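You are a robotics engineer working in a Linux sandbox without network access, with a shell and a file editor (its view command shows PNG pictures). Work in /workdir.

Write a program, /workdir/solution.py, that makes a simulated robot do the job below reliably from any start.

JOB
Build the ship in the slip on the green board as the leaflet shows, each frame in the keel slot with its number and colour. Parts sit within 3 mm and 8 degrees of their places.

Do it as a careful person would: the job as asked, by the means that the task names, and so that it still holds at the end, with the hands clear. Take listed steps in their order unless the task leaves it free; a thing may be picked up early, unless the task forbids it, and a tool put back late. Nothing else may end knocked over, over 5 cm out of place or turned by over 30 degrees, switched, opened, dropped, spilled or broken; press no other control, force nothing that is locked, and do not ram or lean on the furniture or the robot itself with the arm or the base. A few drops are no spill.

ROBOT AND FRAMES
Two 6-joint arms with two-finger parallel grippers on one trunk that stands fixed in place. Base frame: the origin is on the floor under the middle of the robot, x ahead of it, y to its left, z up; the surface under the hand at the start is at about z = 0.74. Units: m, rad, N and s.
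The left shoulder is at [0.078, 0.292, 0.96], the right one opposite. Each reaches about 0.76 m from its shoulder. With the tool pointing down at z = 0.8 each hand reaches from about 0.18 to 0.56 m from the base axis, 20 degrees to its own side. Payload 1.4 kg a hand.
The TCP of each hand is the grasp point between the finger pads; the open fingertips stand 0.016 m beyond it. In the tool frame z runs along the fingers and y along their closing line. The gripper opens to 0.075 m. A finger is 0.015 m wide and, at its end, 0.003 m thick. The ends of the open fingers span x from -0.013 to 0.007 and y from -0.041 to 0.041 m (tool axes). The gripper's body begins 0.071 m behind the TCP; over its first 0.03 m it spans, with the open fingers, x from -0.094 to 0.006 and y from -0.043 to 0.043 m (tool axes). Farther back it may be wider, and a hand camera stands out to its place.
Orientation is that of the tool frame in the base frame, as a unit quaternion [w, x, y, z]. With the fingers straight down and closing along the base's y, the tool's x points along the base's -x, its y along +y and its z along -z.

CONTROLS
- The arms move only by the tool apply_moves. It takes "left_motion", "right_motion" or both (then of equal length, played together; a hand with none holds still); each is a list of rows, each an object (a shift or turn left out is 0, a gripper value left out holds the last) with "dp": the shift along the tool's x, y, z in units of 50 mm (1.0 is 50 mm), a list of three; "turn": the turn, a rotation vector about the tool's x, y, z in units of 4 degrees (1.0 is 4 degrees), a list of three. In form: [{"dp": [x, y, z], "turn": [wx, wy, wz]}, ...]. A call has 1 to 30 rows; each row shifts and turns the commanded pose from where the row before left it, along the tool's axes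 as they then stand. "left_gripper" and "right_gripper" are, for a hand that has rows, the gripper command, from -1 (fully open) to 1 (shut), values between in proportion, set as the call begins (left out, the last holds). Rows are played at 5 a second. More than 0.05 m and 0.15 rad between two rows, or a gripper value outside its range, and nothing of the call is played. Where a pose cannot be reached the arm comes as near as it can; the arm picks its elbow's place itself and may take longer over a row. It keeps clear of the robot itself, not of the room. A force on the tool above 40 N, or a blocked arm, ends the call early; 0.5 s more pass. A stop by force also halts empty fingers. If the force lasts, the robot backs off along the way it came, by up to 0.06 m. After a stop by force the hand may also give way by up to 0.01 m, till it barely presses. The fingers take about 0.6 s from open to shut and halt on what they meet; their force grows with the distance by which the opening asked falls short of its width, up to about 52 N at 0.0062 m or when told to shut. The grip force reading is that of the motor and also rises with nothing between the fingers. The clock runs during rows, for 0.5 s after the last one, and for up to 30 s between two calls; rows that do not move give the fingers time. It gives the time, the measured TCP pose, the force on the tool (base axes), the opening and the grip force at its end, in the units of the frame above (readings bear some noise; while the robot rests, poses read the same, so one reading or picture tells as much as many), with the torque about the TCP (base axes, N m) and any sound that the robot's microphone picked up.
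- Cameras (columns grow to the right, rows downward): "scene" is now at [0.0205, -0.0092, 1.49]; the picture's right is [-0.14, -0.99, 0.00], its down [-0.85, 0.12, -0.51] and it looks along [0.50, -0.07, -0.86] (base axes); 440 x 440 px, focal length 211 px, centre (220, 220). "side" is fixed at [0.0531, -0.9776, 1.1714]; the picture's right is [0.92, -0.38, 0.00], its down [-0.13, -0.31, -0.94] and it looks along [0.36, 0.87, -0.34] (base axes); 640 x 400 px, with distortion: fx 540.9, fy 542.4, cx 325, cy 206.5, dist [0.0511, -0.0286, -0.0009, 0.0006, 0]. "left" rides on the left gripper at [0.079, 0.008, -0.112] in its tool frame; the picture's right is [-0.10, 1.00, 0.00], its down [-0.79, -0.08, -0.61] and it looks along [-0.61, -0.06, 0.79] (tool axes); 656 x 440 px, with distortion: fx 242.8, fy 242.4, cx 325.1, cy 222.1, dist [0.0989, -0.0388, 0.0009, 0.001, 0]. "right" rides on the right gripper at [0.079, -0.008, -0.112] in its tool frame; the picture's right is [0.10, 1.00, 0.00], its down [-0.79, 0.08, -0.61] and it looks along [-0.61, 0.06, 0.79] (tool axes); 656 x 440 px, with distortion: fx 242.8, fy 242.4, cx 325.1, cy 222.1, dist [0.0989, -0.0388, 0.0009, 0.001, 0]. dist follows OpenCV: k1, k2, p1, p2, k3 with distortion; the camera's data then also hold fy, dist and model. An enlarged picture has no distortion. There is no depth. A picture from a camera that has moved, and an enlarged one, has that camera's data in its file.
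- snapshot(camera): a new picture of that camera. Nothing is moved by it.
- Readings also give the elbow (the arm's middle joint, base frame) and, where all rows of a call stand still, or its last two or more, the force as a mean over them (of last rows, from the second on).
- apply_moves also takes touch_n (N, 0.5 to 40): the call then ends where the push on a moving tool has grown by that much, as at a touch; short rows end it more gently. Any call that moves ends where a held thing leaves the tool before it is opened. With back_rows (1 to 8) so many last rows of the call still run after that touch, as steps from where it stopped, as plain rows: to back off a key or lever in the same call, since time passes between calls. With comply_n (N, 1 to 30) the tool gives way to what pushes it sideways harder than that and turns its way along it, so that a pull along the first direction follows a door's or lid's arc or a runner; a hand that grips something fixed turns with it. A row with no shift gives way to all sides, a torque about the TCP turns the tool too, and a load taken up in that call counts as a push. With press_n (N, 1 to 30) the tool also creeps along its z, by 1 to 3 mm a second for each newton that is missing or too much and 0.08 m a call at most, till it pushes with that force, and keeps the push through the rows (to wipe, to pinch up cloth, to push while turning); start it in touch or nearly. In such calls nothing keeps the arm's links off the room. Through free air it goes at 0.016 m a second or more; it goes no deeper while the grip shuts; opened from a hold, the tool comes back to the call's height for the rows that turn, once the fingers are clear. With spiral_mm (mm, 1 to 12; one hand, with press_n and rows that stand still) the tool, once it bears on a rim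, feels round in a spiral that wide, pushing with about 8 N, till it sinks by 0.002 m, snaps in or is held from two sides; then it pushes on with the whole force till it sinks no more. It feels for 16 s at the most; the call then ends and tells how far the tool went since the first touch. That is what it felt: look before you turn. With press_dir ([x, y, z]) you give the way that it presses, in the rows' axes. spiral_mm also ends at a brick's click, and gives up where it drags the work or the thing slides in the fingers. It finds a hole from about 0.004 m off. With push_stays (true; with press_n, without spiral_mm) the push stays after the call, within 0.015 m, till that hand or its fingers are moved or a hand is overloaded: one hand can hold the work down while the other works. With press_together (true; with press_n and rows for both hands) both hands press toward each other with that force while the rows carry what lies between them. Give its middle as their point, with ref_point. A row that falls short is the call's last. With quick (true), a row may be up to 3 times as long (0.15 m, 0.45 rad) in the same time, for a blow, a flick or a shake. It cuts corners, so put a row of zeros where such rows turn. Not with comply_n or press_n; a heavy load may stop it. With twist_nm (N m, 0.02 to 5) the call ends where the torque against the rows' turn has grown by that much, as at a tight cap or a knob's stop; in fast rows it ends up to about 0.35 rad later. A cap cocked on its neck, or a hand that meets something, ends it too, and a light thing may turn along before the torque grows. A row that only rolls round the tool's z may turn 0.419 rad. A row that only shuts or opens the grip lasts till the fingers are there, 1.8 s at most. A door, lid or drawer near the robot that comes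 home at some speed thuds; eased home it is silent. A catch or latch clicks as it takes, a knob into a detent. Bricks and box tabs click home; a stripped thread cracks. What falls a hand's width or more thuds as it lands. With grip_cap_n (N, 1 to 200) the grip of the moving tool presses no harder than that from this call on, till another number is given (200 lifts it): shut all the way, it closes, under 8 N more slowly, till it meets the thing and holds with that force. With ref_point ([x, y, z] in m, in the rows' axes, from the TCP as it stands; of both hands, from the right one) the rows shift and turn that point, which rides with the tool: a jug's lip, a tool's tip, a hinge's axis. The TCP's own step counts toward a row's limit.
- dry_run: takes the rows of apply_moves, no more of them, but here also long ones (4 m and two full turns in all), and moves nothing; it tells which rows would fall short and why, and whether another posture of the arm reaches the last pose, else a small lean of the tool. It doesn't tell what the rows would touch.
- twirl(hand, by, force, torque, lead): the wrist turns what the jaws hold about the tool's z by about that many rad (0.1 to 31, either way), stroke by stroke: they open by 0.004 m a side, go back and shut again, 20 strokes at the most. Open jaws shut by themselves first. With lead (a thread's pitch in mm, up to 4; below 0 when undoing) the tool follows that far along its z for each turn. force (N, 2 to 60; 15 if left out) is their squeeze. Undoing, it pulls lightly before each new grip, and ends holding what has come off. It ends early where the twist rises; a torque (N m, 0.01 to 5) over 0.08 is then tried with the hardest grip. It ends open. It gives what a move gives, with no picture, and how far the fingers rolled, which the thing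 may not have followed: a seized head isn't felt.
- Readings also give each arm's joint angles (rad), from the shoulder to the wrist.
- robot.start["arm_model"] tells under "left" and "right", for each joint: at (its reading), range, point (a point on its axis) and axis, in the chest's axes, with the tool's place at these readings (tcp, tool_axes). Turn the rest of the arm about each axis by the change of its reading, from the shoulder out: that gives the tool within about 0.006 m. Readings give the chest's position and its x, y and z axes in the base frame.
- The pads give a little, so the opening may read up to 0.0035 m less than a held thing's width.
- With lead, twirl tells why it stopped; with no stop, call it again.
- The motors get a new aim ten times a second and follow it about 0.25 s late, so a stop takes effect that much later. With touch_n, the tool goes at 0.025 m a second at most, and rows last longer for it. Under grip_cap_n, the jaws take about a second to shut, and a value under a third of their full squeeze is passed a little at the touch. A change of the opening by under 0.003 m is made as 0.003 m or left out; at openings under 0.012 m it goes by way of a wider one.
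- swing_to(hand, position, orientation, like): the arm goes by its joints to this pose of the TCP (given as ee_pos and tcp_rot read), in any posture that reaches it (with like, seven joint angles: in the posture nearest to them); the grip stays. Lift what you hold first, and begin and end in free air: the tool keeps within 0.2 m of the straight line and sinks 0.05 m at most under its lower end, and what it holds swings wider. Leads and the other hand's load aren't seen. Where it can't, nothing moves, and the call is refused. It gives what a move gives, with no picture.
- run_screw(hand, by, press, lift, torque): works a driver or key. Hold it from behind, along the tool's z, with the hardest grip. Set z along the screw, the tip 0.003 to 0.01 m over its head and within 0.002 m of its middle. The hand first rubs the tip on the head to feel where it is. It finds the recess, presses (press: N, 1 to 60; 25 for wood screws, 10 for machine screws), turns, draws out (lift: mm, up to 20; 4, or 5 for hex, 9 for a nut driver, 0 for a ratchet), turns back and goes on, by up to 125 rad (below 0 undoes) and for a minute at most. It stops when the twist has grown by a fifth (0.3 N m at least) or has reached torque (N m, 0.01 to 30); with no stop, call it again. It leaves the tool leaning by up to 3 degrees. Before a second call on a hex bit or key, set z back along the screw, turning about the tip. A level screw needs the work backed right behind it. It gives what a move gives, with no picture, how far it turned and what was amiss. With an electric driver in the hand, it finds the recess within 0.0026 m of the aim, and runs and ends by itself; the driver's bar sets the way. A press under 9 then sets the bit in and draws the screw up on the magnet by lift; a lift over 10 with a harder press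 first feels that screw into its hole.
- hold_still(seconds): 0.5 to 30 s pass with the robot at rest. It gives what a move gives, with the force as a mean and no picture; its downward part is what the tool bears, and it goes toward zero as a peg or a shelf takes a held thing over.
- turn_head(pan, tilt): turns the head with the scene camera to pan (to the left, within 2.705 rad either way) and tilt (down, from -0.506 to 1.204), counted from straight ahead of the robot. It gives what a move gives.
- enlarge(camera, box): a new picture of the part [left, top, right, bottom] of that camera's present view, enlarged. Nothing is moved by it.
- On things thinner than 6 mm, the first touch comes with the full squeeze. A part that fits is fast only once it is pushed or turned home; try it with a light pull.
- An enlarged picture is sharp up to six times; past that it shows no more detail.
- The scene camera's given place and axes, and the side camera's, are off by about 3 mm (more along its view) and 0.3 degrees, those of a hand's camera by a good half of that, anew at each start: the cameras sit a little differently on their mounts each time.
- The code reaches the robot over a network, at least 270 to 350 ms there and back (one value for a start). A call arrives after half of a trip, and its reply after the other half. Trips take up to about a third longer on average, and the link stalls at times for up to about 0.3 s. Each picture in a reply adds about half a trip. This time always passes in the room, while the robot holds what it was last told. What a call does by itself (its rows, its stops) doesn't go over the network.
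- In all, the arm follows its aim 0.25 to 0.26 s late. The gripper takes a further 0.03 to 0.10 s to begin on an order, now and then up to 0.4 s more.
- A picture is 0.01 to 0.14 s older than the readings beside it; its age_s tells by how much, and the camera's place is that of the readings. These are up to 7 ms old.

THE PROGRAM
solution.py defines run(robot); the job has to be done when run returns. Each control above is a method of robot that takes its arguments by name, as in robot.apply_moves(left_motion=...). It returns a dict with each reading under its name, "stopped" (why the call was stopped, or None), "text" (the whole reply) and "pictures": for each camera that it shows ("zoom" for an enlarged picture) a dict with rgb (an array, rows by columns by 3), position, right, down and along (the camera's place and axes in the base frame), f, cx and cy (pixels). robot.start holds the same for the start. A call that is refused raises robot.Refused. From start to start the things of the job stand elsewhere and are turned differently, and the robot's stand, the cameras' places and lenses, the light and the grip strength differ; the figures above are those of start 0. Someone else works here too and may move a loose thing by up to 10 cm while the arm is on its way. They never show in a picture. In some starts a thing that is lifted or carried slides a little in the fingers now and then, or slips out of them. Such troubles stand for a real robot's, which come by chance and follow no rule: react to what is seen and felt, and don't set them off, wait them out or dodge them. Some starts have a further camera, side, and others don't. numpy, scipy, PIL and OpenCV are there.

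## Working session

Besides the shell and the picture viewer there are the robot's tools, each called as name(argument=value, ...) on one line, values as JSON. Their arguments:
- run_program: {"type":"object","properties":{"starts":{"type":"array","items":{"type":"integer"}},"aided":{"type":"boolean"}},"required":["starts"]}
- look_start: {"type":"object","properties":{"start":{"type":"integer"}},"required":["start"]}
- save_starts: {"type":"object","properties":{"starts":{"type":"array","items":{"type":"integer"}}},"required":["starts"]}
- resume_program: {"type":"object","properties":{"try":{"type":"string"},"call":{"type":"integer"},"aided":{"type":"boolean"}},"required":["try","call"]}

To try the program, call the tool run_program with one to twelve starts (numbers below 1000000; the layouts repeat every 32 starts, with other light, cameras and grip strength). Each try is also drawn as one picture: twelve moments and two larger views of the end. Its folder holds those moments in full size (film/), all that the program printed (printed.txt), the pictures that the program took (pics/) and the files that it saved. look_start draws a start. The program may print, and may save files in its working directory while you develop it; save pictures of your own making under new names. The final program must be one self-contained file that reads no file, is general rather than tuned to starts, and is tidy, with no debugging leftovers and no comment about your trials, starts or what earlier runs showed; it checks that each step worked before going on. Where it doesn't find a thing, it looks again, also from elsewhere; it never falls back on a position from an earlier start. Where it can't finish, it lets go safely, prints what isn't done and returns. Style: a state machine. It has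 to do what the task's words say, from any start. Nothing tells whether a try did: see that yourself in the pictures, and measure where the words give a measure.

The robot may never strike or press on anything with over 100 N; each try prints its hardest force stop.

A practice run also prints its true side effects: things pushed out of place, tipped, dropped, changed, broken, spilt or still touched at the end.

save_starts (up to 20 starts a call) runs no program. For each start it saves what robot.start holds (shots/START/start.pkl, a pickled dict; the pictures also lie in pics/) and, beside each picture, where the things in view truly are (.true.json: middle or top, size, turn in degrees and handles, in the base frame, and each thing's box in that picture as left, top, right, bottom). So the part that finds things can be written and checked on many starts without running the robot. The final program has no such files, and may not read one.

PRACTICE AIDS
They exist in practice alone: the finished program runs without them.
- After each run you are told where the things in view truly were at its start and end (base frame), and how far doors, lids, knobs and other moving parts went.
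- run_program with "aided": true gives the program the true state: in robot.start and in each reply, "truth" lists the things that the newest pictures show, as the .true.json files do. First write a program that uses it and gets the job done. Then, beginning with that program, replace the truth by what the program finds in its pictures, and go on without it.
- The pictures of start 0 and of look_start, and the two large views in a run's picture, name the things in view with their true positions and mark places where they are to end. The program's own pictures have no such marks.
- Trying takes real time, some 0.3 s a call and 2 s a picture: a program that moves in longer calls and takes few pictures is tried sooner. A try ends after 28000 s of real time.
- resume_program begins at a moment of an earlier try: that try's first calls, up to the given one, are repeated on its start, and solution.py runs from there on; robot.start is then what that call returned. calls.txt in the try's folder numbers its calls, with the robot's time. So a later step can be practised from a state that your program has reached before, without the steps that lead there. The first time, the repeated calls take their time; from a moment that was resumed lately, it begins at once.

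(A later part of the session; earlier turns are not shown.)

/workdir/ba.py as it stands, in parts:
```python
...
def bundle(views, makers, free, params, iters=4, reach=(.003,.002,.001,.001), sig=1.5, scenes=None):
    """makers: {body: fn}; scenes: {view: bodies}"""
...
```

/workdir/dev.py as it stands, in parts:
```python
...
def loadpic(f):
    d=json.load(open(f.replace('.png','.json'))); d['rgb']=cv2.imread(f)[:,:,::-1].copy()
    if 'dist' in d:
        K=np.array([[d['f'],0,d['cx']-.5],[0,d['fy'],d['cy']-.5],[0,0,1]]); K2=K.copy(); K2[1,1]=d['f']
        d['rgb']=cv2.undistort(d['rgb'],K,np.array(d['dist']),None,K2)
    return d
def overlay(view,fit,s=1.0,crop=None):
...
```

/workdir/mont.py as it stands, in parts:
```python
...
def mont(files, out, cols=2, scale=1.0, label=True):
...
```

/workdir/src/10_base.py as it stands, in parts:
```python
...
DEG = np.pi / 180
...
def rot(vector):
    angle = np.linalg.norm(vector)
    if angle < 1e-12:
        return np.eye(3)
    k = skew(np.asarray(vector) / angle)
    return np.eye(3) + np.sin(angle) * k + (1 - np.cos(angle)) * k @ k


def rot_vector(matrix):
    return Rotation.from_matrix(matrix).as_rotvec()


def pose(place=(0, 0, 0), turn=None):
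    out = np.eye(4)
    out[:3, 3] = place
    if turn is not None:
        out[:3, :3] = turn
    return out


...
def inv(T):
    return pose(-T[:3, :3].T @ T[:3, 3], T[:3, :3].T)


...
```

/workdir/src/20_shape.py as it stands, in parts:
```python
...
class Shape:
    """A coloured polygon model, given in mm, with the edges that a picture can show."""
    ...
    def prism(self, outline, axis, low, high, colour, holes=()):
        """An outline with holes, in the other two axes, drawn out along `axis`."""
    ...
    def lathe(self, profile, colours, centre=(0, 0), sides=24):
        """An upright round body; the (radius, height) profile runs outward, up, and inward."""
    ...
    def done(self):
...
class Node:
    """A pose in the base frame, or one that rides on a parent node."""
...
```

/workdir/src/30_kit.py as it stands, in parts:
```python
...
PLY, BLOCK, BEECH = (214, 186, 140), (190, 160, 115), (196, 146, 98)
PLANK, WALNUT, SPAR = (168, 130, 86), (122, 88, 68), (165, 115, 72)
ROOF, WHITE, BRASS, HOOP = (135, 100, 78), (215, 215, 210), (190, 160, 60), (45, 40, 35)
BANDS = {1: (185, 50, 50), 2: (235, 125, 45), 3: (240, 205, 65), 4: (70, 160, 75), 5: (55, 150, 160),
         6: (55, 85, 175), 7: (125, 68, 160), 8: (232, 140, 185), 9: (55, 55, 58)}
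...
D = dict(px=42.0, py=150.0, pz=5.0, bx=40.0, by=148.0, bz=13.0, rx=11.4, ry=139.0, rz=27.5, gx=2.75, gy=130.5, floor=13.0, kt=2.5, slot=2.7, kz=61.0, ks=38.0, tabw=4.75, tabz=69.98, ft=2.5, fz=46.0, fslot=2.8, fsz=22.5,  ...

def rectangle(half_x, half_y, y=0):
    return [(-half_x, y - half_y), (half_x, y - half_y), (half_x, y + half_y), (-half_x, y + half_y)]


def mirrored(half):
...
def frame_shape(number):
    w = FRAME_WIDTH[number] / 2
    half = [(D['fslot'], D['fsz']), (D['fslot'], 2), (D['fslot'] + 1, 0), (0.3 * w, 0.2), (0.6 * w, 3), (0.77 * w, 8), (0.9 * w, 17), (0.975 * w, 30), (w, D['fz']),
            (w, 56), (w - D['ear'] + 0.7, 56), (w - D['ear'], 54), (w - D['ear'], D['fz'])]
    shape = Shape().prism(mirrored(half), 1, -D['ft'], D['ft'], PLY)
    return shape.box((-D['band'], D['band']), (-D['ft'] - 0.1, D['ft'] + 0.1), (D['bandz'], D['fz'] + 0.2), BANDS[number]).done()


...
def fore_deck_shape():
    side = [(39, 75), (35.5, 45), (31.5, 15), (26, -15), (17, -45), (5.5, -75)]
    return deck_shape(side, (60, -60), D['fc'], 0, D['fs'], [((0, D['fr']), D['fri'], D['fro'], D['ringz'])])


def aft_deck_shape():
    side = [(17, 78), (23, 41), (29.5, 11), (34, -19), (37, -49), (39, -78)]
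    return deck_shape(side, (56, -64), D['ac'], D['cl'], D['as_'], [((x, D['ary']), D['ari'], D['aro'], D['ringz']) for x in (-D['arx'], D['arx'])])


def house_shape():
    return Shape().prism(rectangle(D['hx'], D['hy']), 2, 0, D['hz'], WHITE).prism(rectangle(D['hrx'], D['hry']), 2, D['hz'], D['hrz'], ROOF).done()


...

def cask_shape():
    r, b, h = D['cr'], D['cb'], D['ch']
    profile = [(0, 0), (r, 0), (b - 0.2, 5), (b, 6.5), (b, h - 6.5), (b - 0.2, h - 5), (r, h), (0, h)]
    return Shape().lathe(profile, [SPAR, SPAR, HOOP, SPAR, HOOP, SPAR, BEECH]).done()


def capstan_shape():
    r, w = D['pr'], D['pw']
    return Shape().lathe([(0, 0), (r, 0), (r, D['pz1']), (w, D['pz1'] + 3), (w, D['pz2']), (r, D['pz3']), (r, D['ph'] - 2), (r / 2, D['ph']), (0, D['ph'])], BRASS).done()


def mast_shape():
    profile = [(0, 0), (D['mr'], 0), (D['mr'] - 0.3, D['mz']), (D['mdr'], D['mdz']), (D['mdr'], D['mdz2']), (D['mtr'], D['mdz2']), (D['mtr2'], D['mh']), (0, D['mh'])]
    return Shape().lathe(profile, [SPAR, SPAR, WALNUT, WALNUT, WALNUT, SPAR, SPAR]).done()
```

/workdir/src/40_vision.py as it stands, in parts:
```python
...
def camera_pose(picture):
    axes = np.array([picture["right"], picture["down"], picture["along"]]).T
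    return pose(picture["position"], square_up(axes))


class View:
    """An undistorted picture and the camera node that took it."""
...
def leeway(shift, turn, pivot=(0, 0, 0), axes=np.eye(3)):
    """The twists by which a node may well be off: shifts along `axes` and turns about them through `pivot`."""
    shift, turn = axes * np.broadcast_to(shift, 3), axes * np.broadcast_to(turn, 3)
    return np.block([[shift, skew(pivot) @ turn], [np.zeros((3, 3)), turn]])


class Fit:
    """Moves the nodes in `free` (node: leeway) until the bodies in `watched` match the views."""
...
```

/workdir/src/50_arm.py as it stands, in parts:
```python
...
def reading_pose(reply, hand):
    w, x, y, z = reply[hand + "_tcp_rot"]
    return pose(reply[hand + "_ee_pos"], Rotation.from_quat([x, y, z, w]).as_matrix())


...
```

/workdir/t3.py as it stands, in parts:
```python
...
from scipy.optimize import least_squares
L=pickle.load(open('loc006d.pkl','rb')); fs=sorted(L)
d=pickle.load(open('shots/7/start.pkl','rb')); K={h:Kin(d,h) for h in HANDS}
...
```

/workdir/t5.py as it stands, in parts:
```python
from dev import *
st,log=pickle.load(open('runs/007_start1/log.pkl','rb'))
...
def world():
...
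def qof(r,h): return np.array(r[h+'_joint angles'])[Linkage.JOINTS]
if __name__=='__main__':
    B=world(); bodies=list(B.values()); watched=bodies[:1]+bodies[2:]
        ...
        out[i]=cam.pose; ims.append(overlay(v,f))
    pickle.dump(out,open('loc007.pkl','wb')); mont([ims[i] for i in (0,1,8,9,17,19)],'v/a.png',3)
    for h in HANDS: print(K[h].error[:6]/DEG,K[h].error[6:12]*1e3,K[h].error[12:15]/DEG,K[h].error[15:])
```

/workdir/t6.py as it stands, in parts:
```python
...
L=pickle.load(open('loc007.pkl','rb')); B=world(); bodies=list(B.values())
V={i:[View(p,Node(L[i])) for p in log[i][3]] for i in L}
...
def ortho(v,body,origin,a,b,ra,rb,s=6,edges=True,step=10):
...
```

View /workdir/v/a.png

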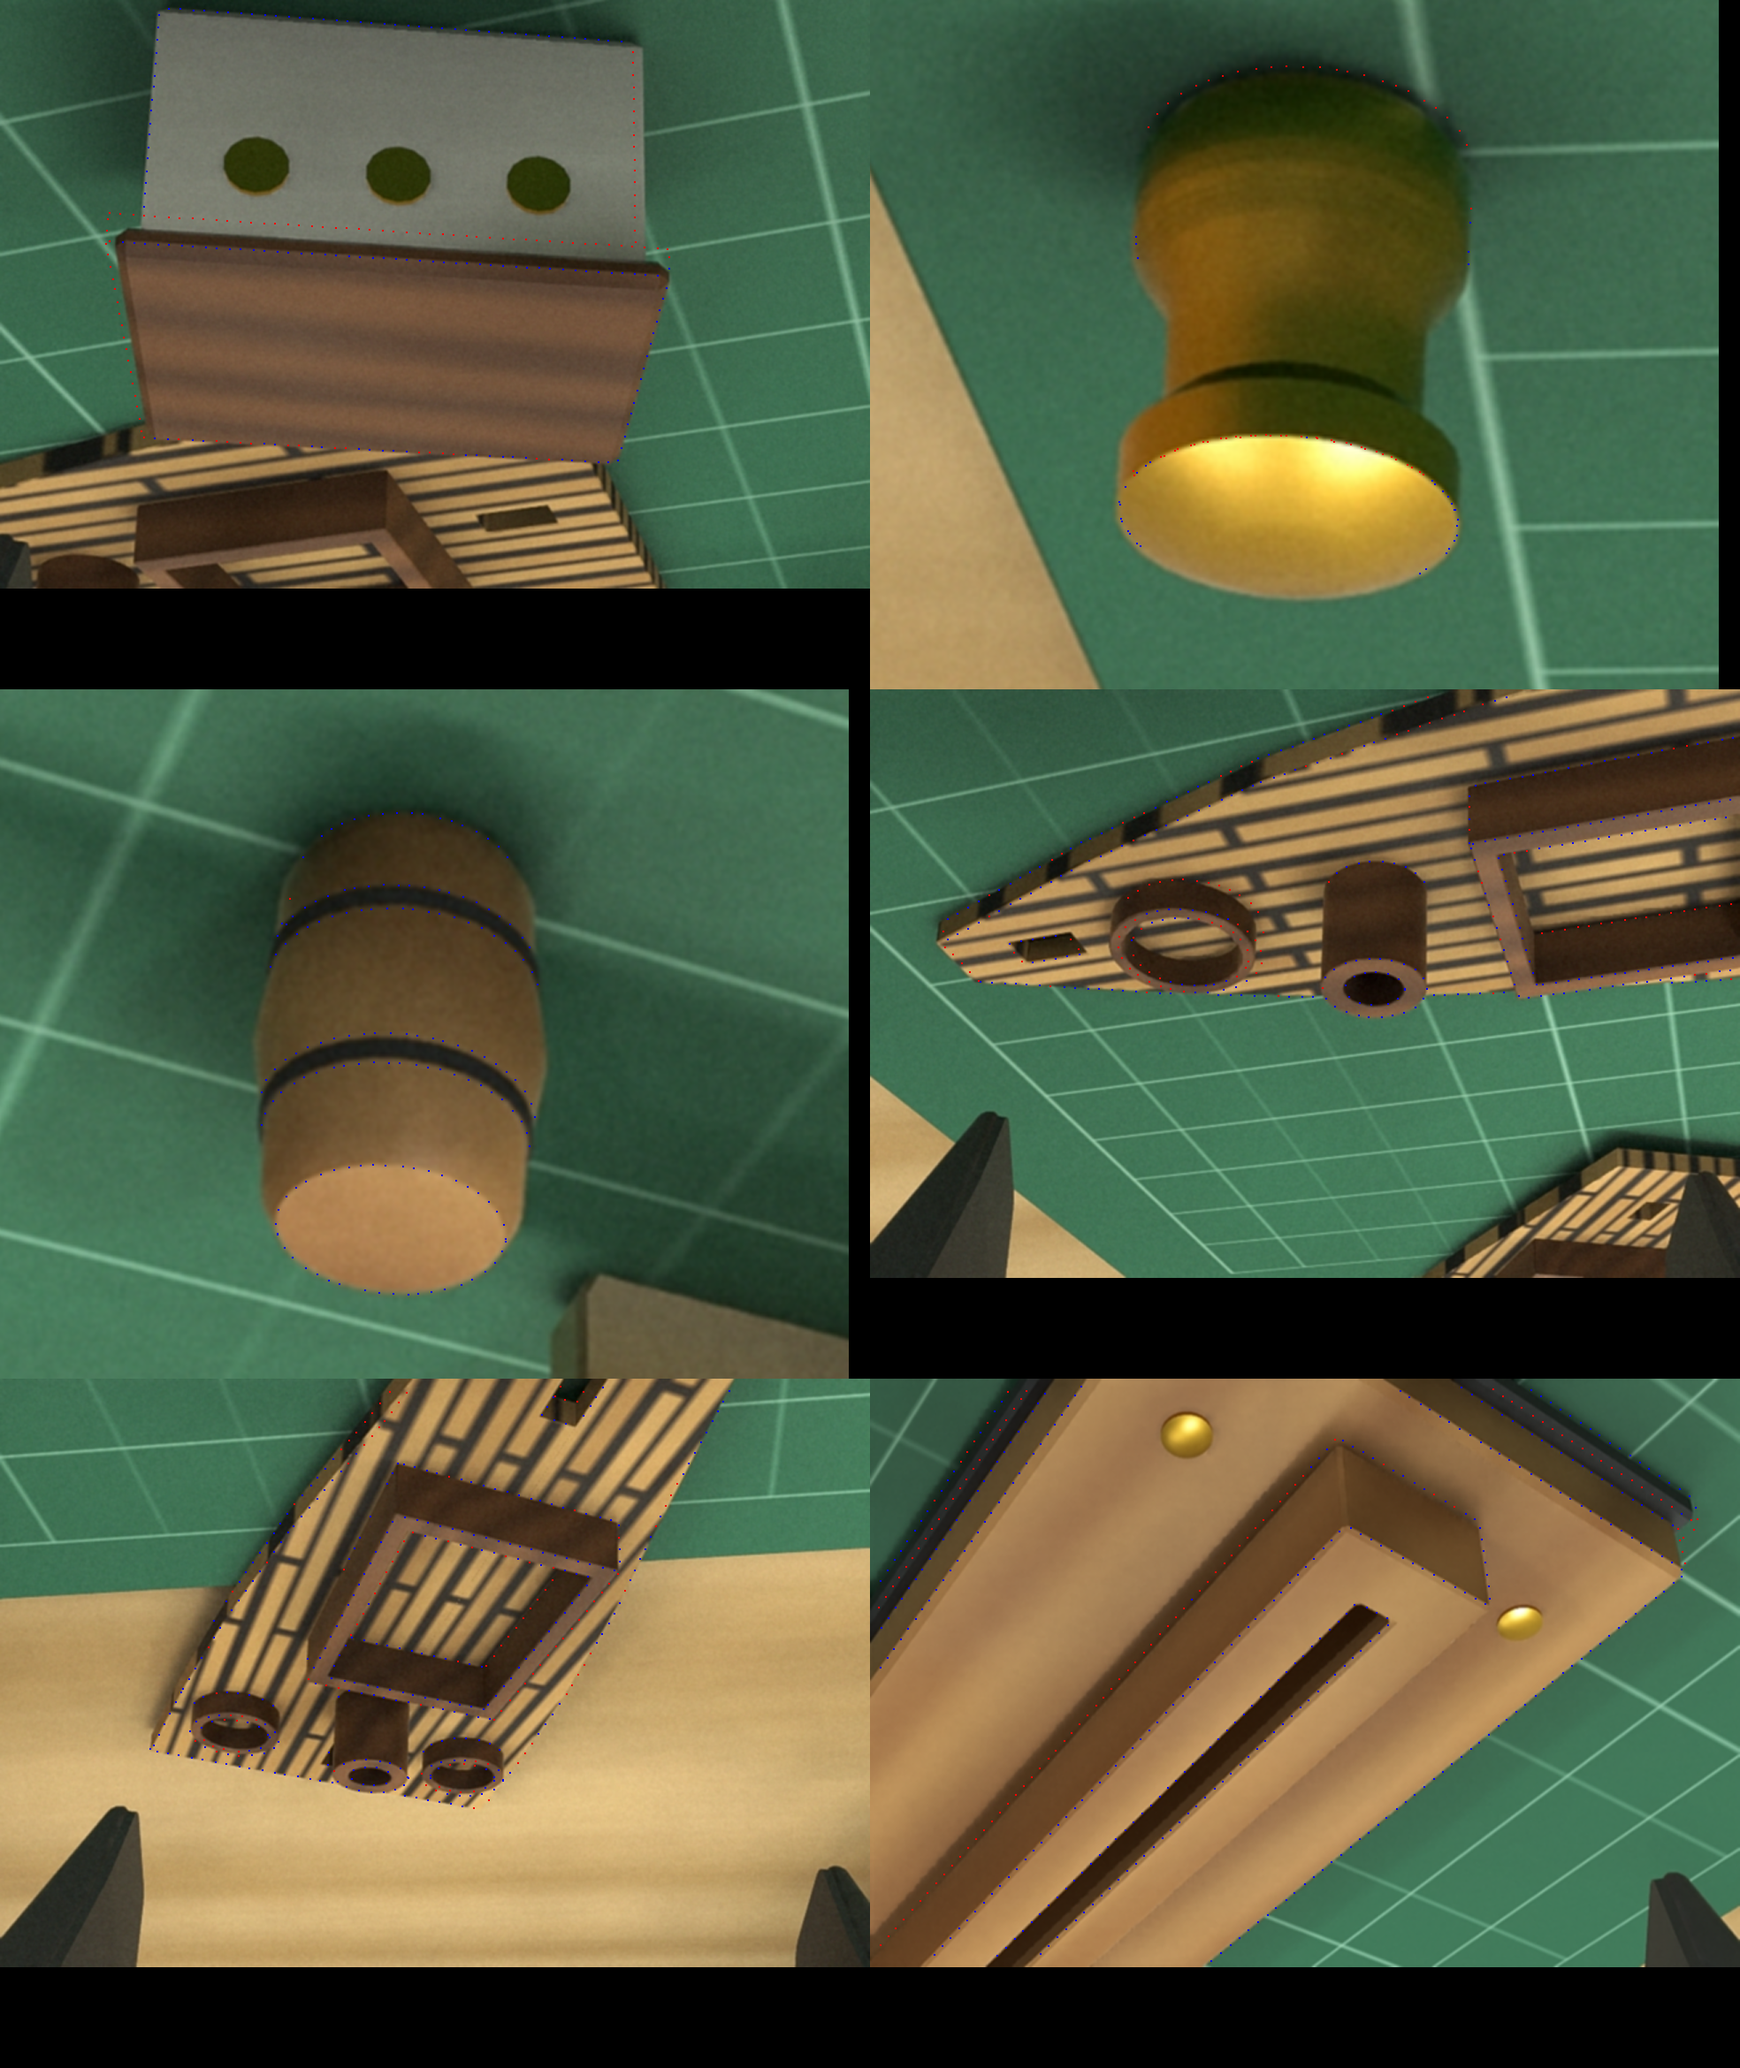

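```bash
cd /workdir; python3 - <<'EOF'
s=open('src/30_kit.py').read()
s=s.replace("""    side = [(39, 75), (35.5, 45), (31.5, 15), (26, -15), (17, -45), (5.5, -75)]""","""    side = [(D['f0'], D['fe']), (D['f1'], 45), (D['f2'], 15), (D['f3'], -15), (D['f4'], -45), (D['f5'], D['fe2'])]""")
s=s.replace("""    side = [(17, 78), (23, 41), (29.5, 11), (34, -19), (37, -49), (39, -78)]""","""    side = [(D['a0'], D['ae']), (D['a1'], 41), (D['a2'], 11), (D['a3'], -19), (D['a4'], -49), (D['a5'], D['ae2'])]""")
s=s.replace("""    return Shape().prism(rectangle(D['hx'], D['hy']), 2, 0, D['hz'], WHITE).prism(rectangle(D['hrx'], D['hry']), 2, D['hz'], D['hrz'], ROOF).done()""","""    return Shape().prism(rectangle(D['hx'], D['hy']), 2, D['h0'], D['hz'], WHITE).prism(rectangle(D['hrx'], D['hry']), 2, D['hz'], D['hrz'], ROOF).done()""")
a=s.index("def cask_shape"); b=s.index("def mast_shape")
s=s[:a]+'''def cask_shape():
    r, b, h = D['cr'], D['cb'], D['ch']
    profile = [(0, 0), (r, 0), (D['cr2'], 1), (D['cr3'], D['c1']), (D['cr3'] + 0.1, D['c2']), (b, h / 2), (D['cr3'] + 0.1, h - D['c2']), (D['cr3'], h - D['c1']), (D['cr2'], h - 1), (r, h), (0, h)]
    return Shape().lathe(profile, [SPAR] * 3 + [HOOP, SPAR, SPAR, HOOP, SPAR, SPAR, BEECH]).done()


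def capstan_shape():
    r, w = D['pr'], D['pw']
    profile = [(0, 0), (r - 1, 0), (r, 1), (r, D['pz1']), (w, D['pz1'] + 3), (w - 0.5, D['pz2']), (D['pr2'], D['pz3']), (D['pr2'], D['pz4']), (0, D['ph'])]
    return Shape().lathe(profile, [TARNISH] * 7 + [BRASS]).done()


'''+s[b:]
s=s.replace("BANDS = {","TARNISH = (135, 120, 25)\nBANDS = {").replace("(190, 160, 60)","(215, 175, 55)")
s=s.replace("\n\n\ndef rectangle","\nD.update(f0=39, f1=35.5, f2=31.5, f3=26, f4=17, f5=5.5, fe=75, fe2=-75, a0=17, a1=23, a2=29.5, a3=34, a4=37, a5=39, ae=78, ae2=-78, h0=0.7, hx=15, hy=23, hz=26, hrx=17, hry=25, hrz=28.3, cr2=6.5, cr3=7.05, c1=4.8, c2=6.2, cb=7.5, pr2=8.3, pz1=7, pw=6.5, pz2=15, pz3=17, pz4=20, ph=22, pz=3, px=42, py=150, ringz=9.5)\n\n\ndef rectangle")
open('src/30_kit.py','w').write(s)
EOF
cat > t8.py <<'EOF'
from ba import *
import t1,t5
for m in (t1,t5):
    for k in ['Node','Body','View','Fit']: pass
src=lambda f:open(f).read().split("if __name__")[0].replace("from dev import *","")
exec(src('t1.py')); B6=world(); O6=O.copy(); exec(src('t5.py')); B7=world(); O7=O.copy()
L6=pickle.load(open('loc006d.pkl','rb')); L7=pickle.load(open('loc007.pkl','rb'))
B7['aft'].local=pose(O7+[.1282,-.316,0],rot(np.array([1.81,2.84,61.64])*DEG)); B7['fore'].local=pose(O7+[-.04,-.3126,0]); B7['capstan'].local=pose(O7+[-.1097,-.407,0])
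mk={'board':board_shape,'bench':bench_shape,'slip':slip_shape,'stands':stands_shape,'keel':keel_shape,'aft':aft_deck_shape,'fore':fore_deck_shape,'house':house_shape,'grating':grating_shape,'capstan':capstan_shape,'cask':cask_shape,'mast0':mast_shape,'mast1':mast_shape}
for n in range(1,10): mk[n]=(lambda n=n: frame_shape(n))
makers={B[k]:f for B in (B6,B7) for k,f in mk.items() if k in B}
views=[];free={}; scenes={}; fs=sorted(L6)
for a,b in zip(fs[::2],fs[1::2]):
    cam=Node(L6[a]); vs=[View(loadpic(b),cam),View(loadpic(a),cam)]; views+=vs; free[cam]=leeway(.002,.005)
    for v in vs: scenes[v]=list(B6.values())
V7={}
for i in L7:
    if i>18: continue
    cam=Node(L7[i]); vs=[View(p,cam) for p in log[i][3]]; views+=vs; free[cam]=leeway(.002,.005); V7[i]=vs
    for v in vs: scenes[v]=[b for k,b in B7.items() if not(k=='keel' and i>7)]
for B in (B6,B7):
  for k,b in B.items():
    if k not in('board','bench','stands'): free[b]=leeway((.001,.001,.0003 if k in('aft','keel',3,9) else .00001),(.002,.002,.02) if not isinstance(k,int) else (.02,.005,.02))
bundle(views,makers,free,list(D),6,(.002,.002,.0015,.001),scenes=scenes)
for B,O in ((B6,O6),(B7,O7)):
  for k in ('slip','keel','house','mast0','mast1',1,9): b=B[k]; print(k,(b.pose[:3,3]-O)*1e3,rot_vector(b.pose[:3,:3])/DEG,end='; ')
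pickle.dump(D,open('D.pkl','wb')); L7.update({i:V7[i][0].camera.local for i in V7}); pickle.dump(L7,open('loc007b.pkl','wb'))
def ov(i,names,s=1.5,crop=None,k=1):
    v=V7[i][k]; f=Fit([v],list(B7.values()),[B7[n] for n in names],{},[.001]); return overlay(v,f,s,crop)
mont([ov(10,['house'],1.3),ov(11,['capstan'],2.3,(180,40,500,300)),ov(15,['fore'],1.3),ov(17,['mast0','mast1','stands'],1.3)],'v/a.png',2)
EOF
python3 t8.py
```

```text
mean like 0.502307094323971
px=41.37, py=149.48, pz=5.19, bx=40.00, by=148.05, bz=13.15, rx=11.52, ry=138.89, rz=27.72, gx=2.60, gy=130.45, floor=13.00?, kt=2.49, slot=2.87, kz=61.43, ks=37.78, tabw=4.80, tabz=70.42, ft=2.57, fz=45.98, fslot=2.73, fsz=22.25, band=13.01, bandz=40.15, ear=3.33, rackl=21.90, rackh=9.93, racki=2.87, racko=7.91, ksl=17.38, ksh=9.89, ksy=82.37, dz=3.94, hl=5.33, hw=2.76, cz=12.82, ci=15.39, co=18.45, fc=29.02, ac=6.98, cl=7.99, sz=19.89, so=7.46, si=4.25, fs=-6.99, as_=-39.01, ringz=8.82, fr=-37.05, fro=10.86, fri=8.98, arx=25.02, ary=-53.05, aro=8.85, ari=6.90, msx=15.23, msx2=85.23, msy=-191.96, mso=9.52, msi=4.47, msh=9.92, mr=4.04, mz=95.50?, mdr=8.84, mdz=97.76, mdz2=101.06, mtr=2.95, mtr2=1.90, mh=137.55?, hx=15.11, hy=23.01, hz=26.96, hrx=16.99, hry=25.03, hrz=28.19, gw=14.99, gz=20.98, cr=5.66, cb=7.06, ch=20.01, pr=8.26, pw=6.73, ph=22.02?, pz1=5.32?, pz2=14.89, pz3=17.11, f0=38.92, f1=35.41, f2=31.48, f3=26.01, f4=17.01, f5=5.66, fe=73.93, fe2=-76.53, a0=16.64, a1=23.84, a2=29.61, a3=34.05, a4=37.12, a5=39.03, ae=78.46, ae2=-78.10, h0=1.41, cr2=6.12, cr3=6.71, c1=5.08, c2=6.25, pr2=8.54, pz4=20.08
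slip [ 0.2  -0.01  0.02] [-0.02 -0.13 -0.  ]; keel [-139.73    4.95    0.2 ] [ 0.03 -0.08  0.  ]; house [-202.96 -386.02    0.  ] [ -0.04  -0.27 -65.05]; mast0 [  15.2 -192.    -0. ] [ 0.02 -0.09 -0.71]; mast1 [  85.18 -192.13    0.  ] [-0.02 -0.05  0.08]; 1 [-100.15  355.84    0.02] [2.25 0.26 0.  ]; 9 [ 40.33 215.94   0.  ] [-0.05 -0.3  -0.01]; slip [0.15 0.04 0.04] [-0.   -0.25  0.01]; keel [-139.67    4.93    0.21] [-0.   -0.19  0.01]; house [-118.76 -241.     -0.  ] [ -0.01  -0.38 -21.99]; mast0 [  15.19 -191.9    -0.  ] [ 0.04 -0.11  1.24]; mast1 [  85.21 -191.93    0.  ] [-0.03 -0.03 -0.07]; 1 [-100.35  353.68   -0.01] [-0.31  0.56  0.07]; 9 [ 40.01 215.99  -0.09] [-0.02  0.42  0.21]; 
```

View /workdir/v/a.png

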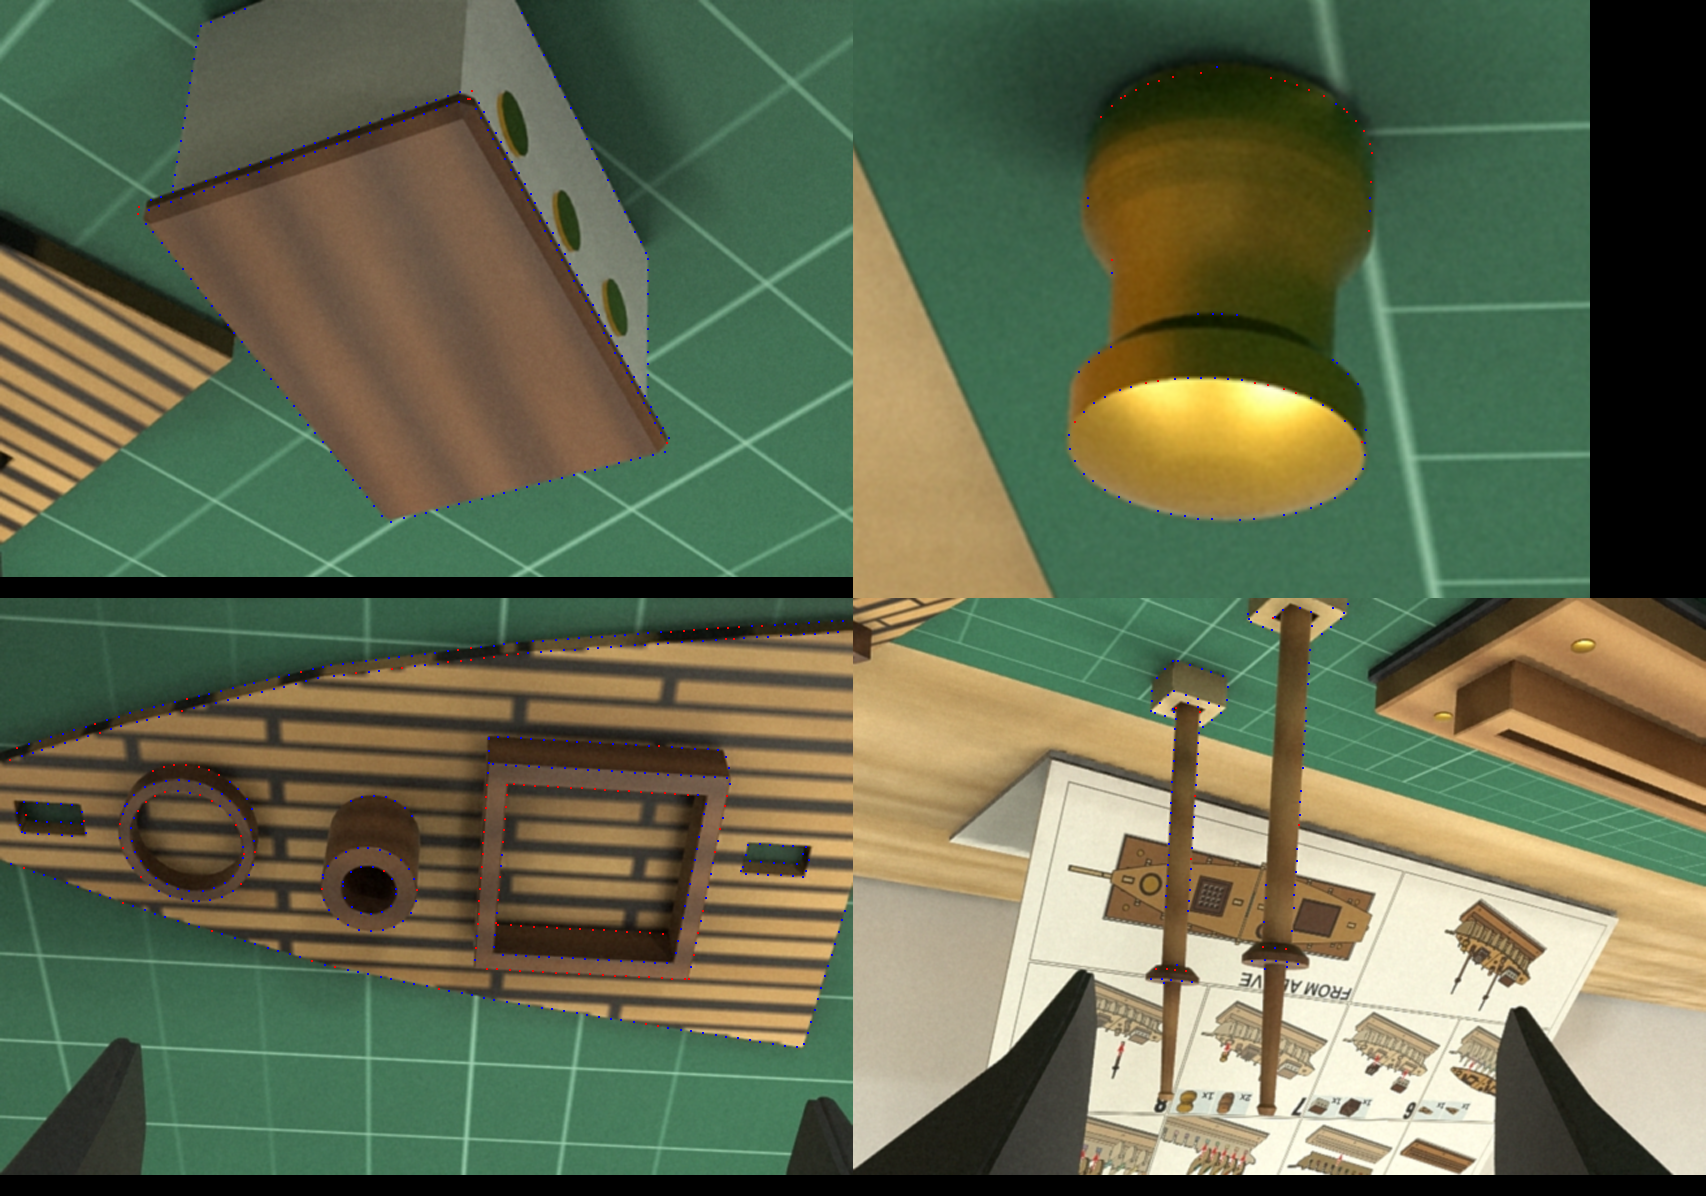

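```bash
cd /workdir; cat > t9.py <<'EOF'
from t6 import *
def toolpose(i):
    tag,h,r,pics=log[i]; M=inv(reading_pose(r,h))@camera_pose(pics[0]); return L[i]@inv(M),M
class Dummy: pass
def tb(i): b=Dummy(); b.pose=toolpose(i)[0]; return b
print(toolpose(19)[1],toolpose(20)[1])
for i,j in((19,20),(22,23),(25,26),(28,29)): print(inv(tb(i).pose)@L[j][:,3]*1e3)
a=ortho(V[20][0],tb(19),(0,37.5,0),X,-Z,(-130,120),(-30,260),3,False,20)
b=ortho(V[23][0],tb(22),(0,0,0),X,-Z,(-130,120),(-30,260),3,False,20)
c=ortho(V[29][0],tb(28),(0,0,0),Y,-Z,(-100,100),(-30,260),3,False,20)
mont([a,b,c],'v/a.png',3)
mont([np.clip(255*(log[i][3][-1]['rgb'][:,:,::-1]/255)**.6,0,255).astype(np.uint8) for i in (19,22,21,24,27,30)],'v/b.png',3)
EOF
python3 t9.py
```

```text
[[ 0.1  -0.79 -0.61  0.08]
 [ 1.    0.08  0.06 -0.01]
 [ 0.   -0.61  0.79 -0.11]
 [ 0.    0.    0.    1.  ]] [[-0.1  -0.79 -0.61  0.08]
 [ 1.   -0.08 -0.06  0.01]
 [ 0.   -0.61  0.79 -0.11]
 [ 0.    0.    0.    1.  ]]
[  -7.38  362.69  -96.74 1000.  ]
[  -4.46  361.1   -91.79 1000.  ]
[ 312.72  183.15  -92.81 1000.  ]
[-359.43   62.96  -87.1  1000.  ]
```

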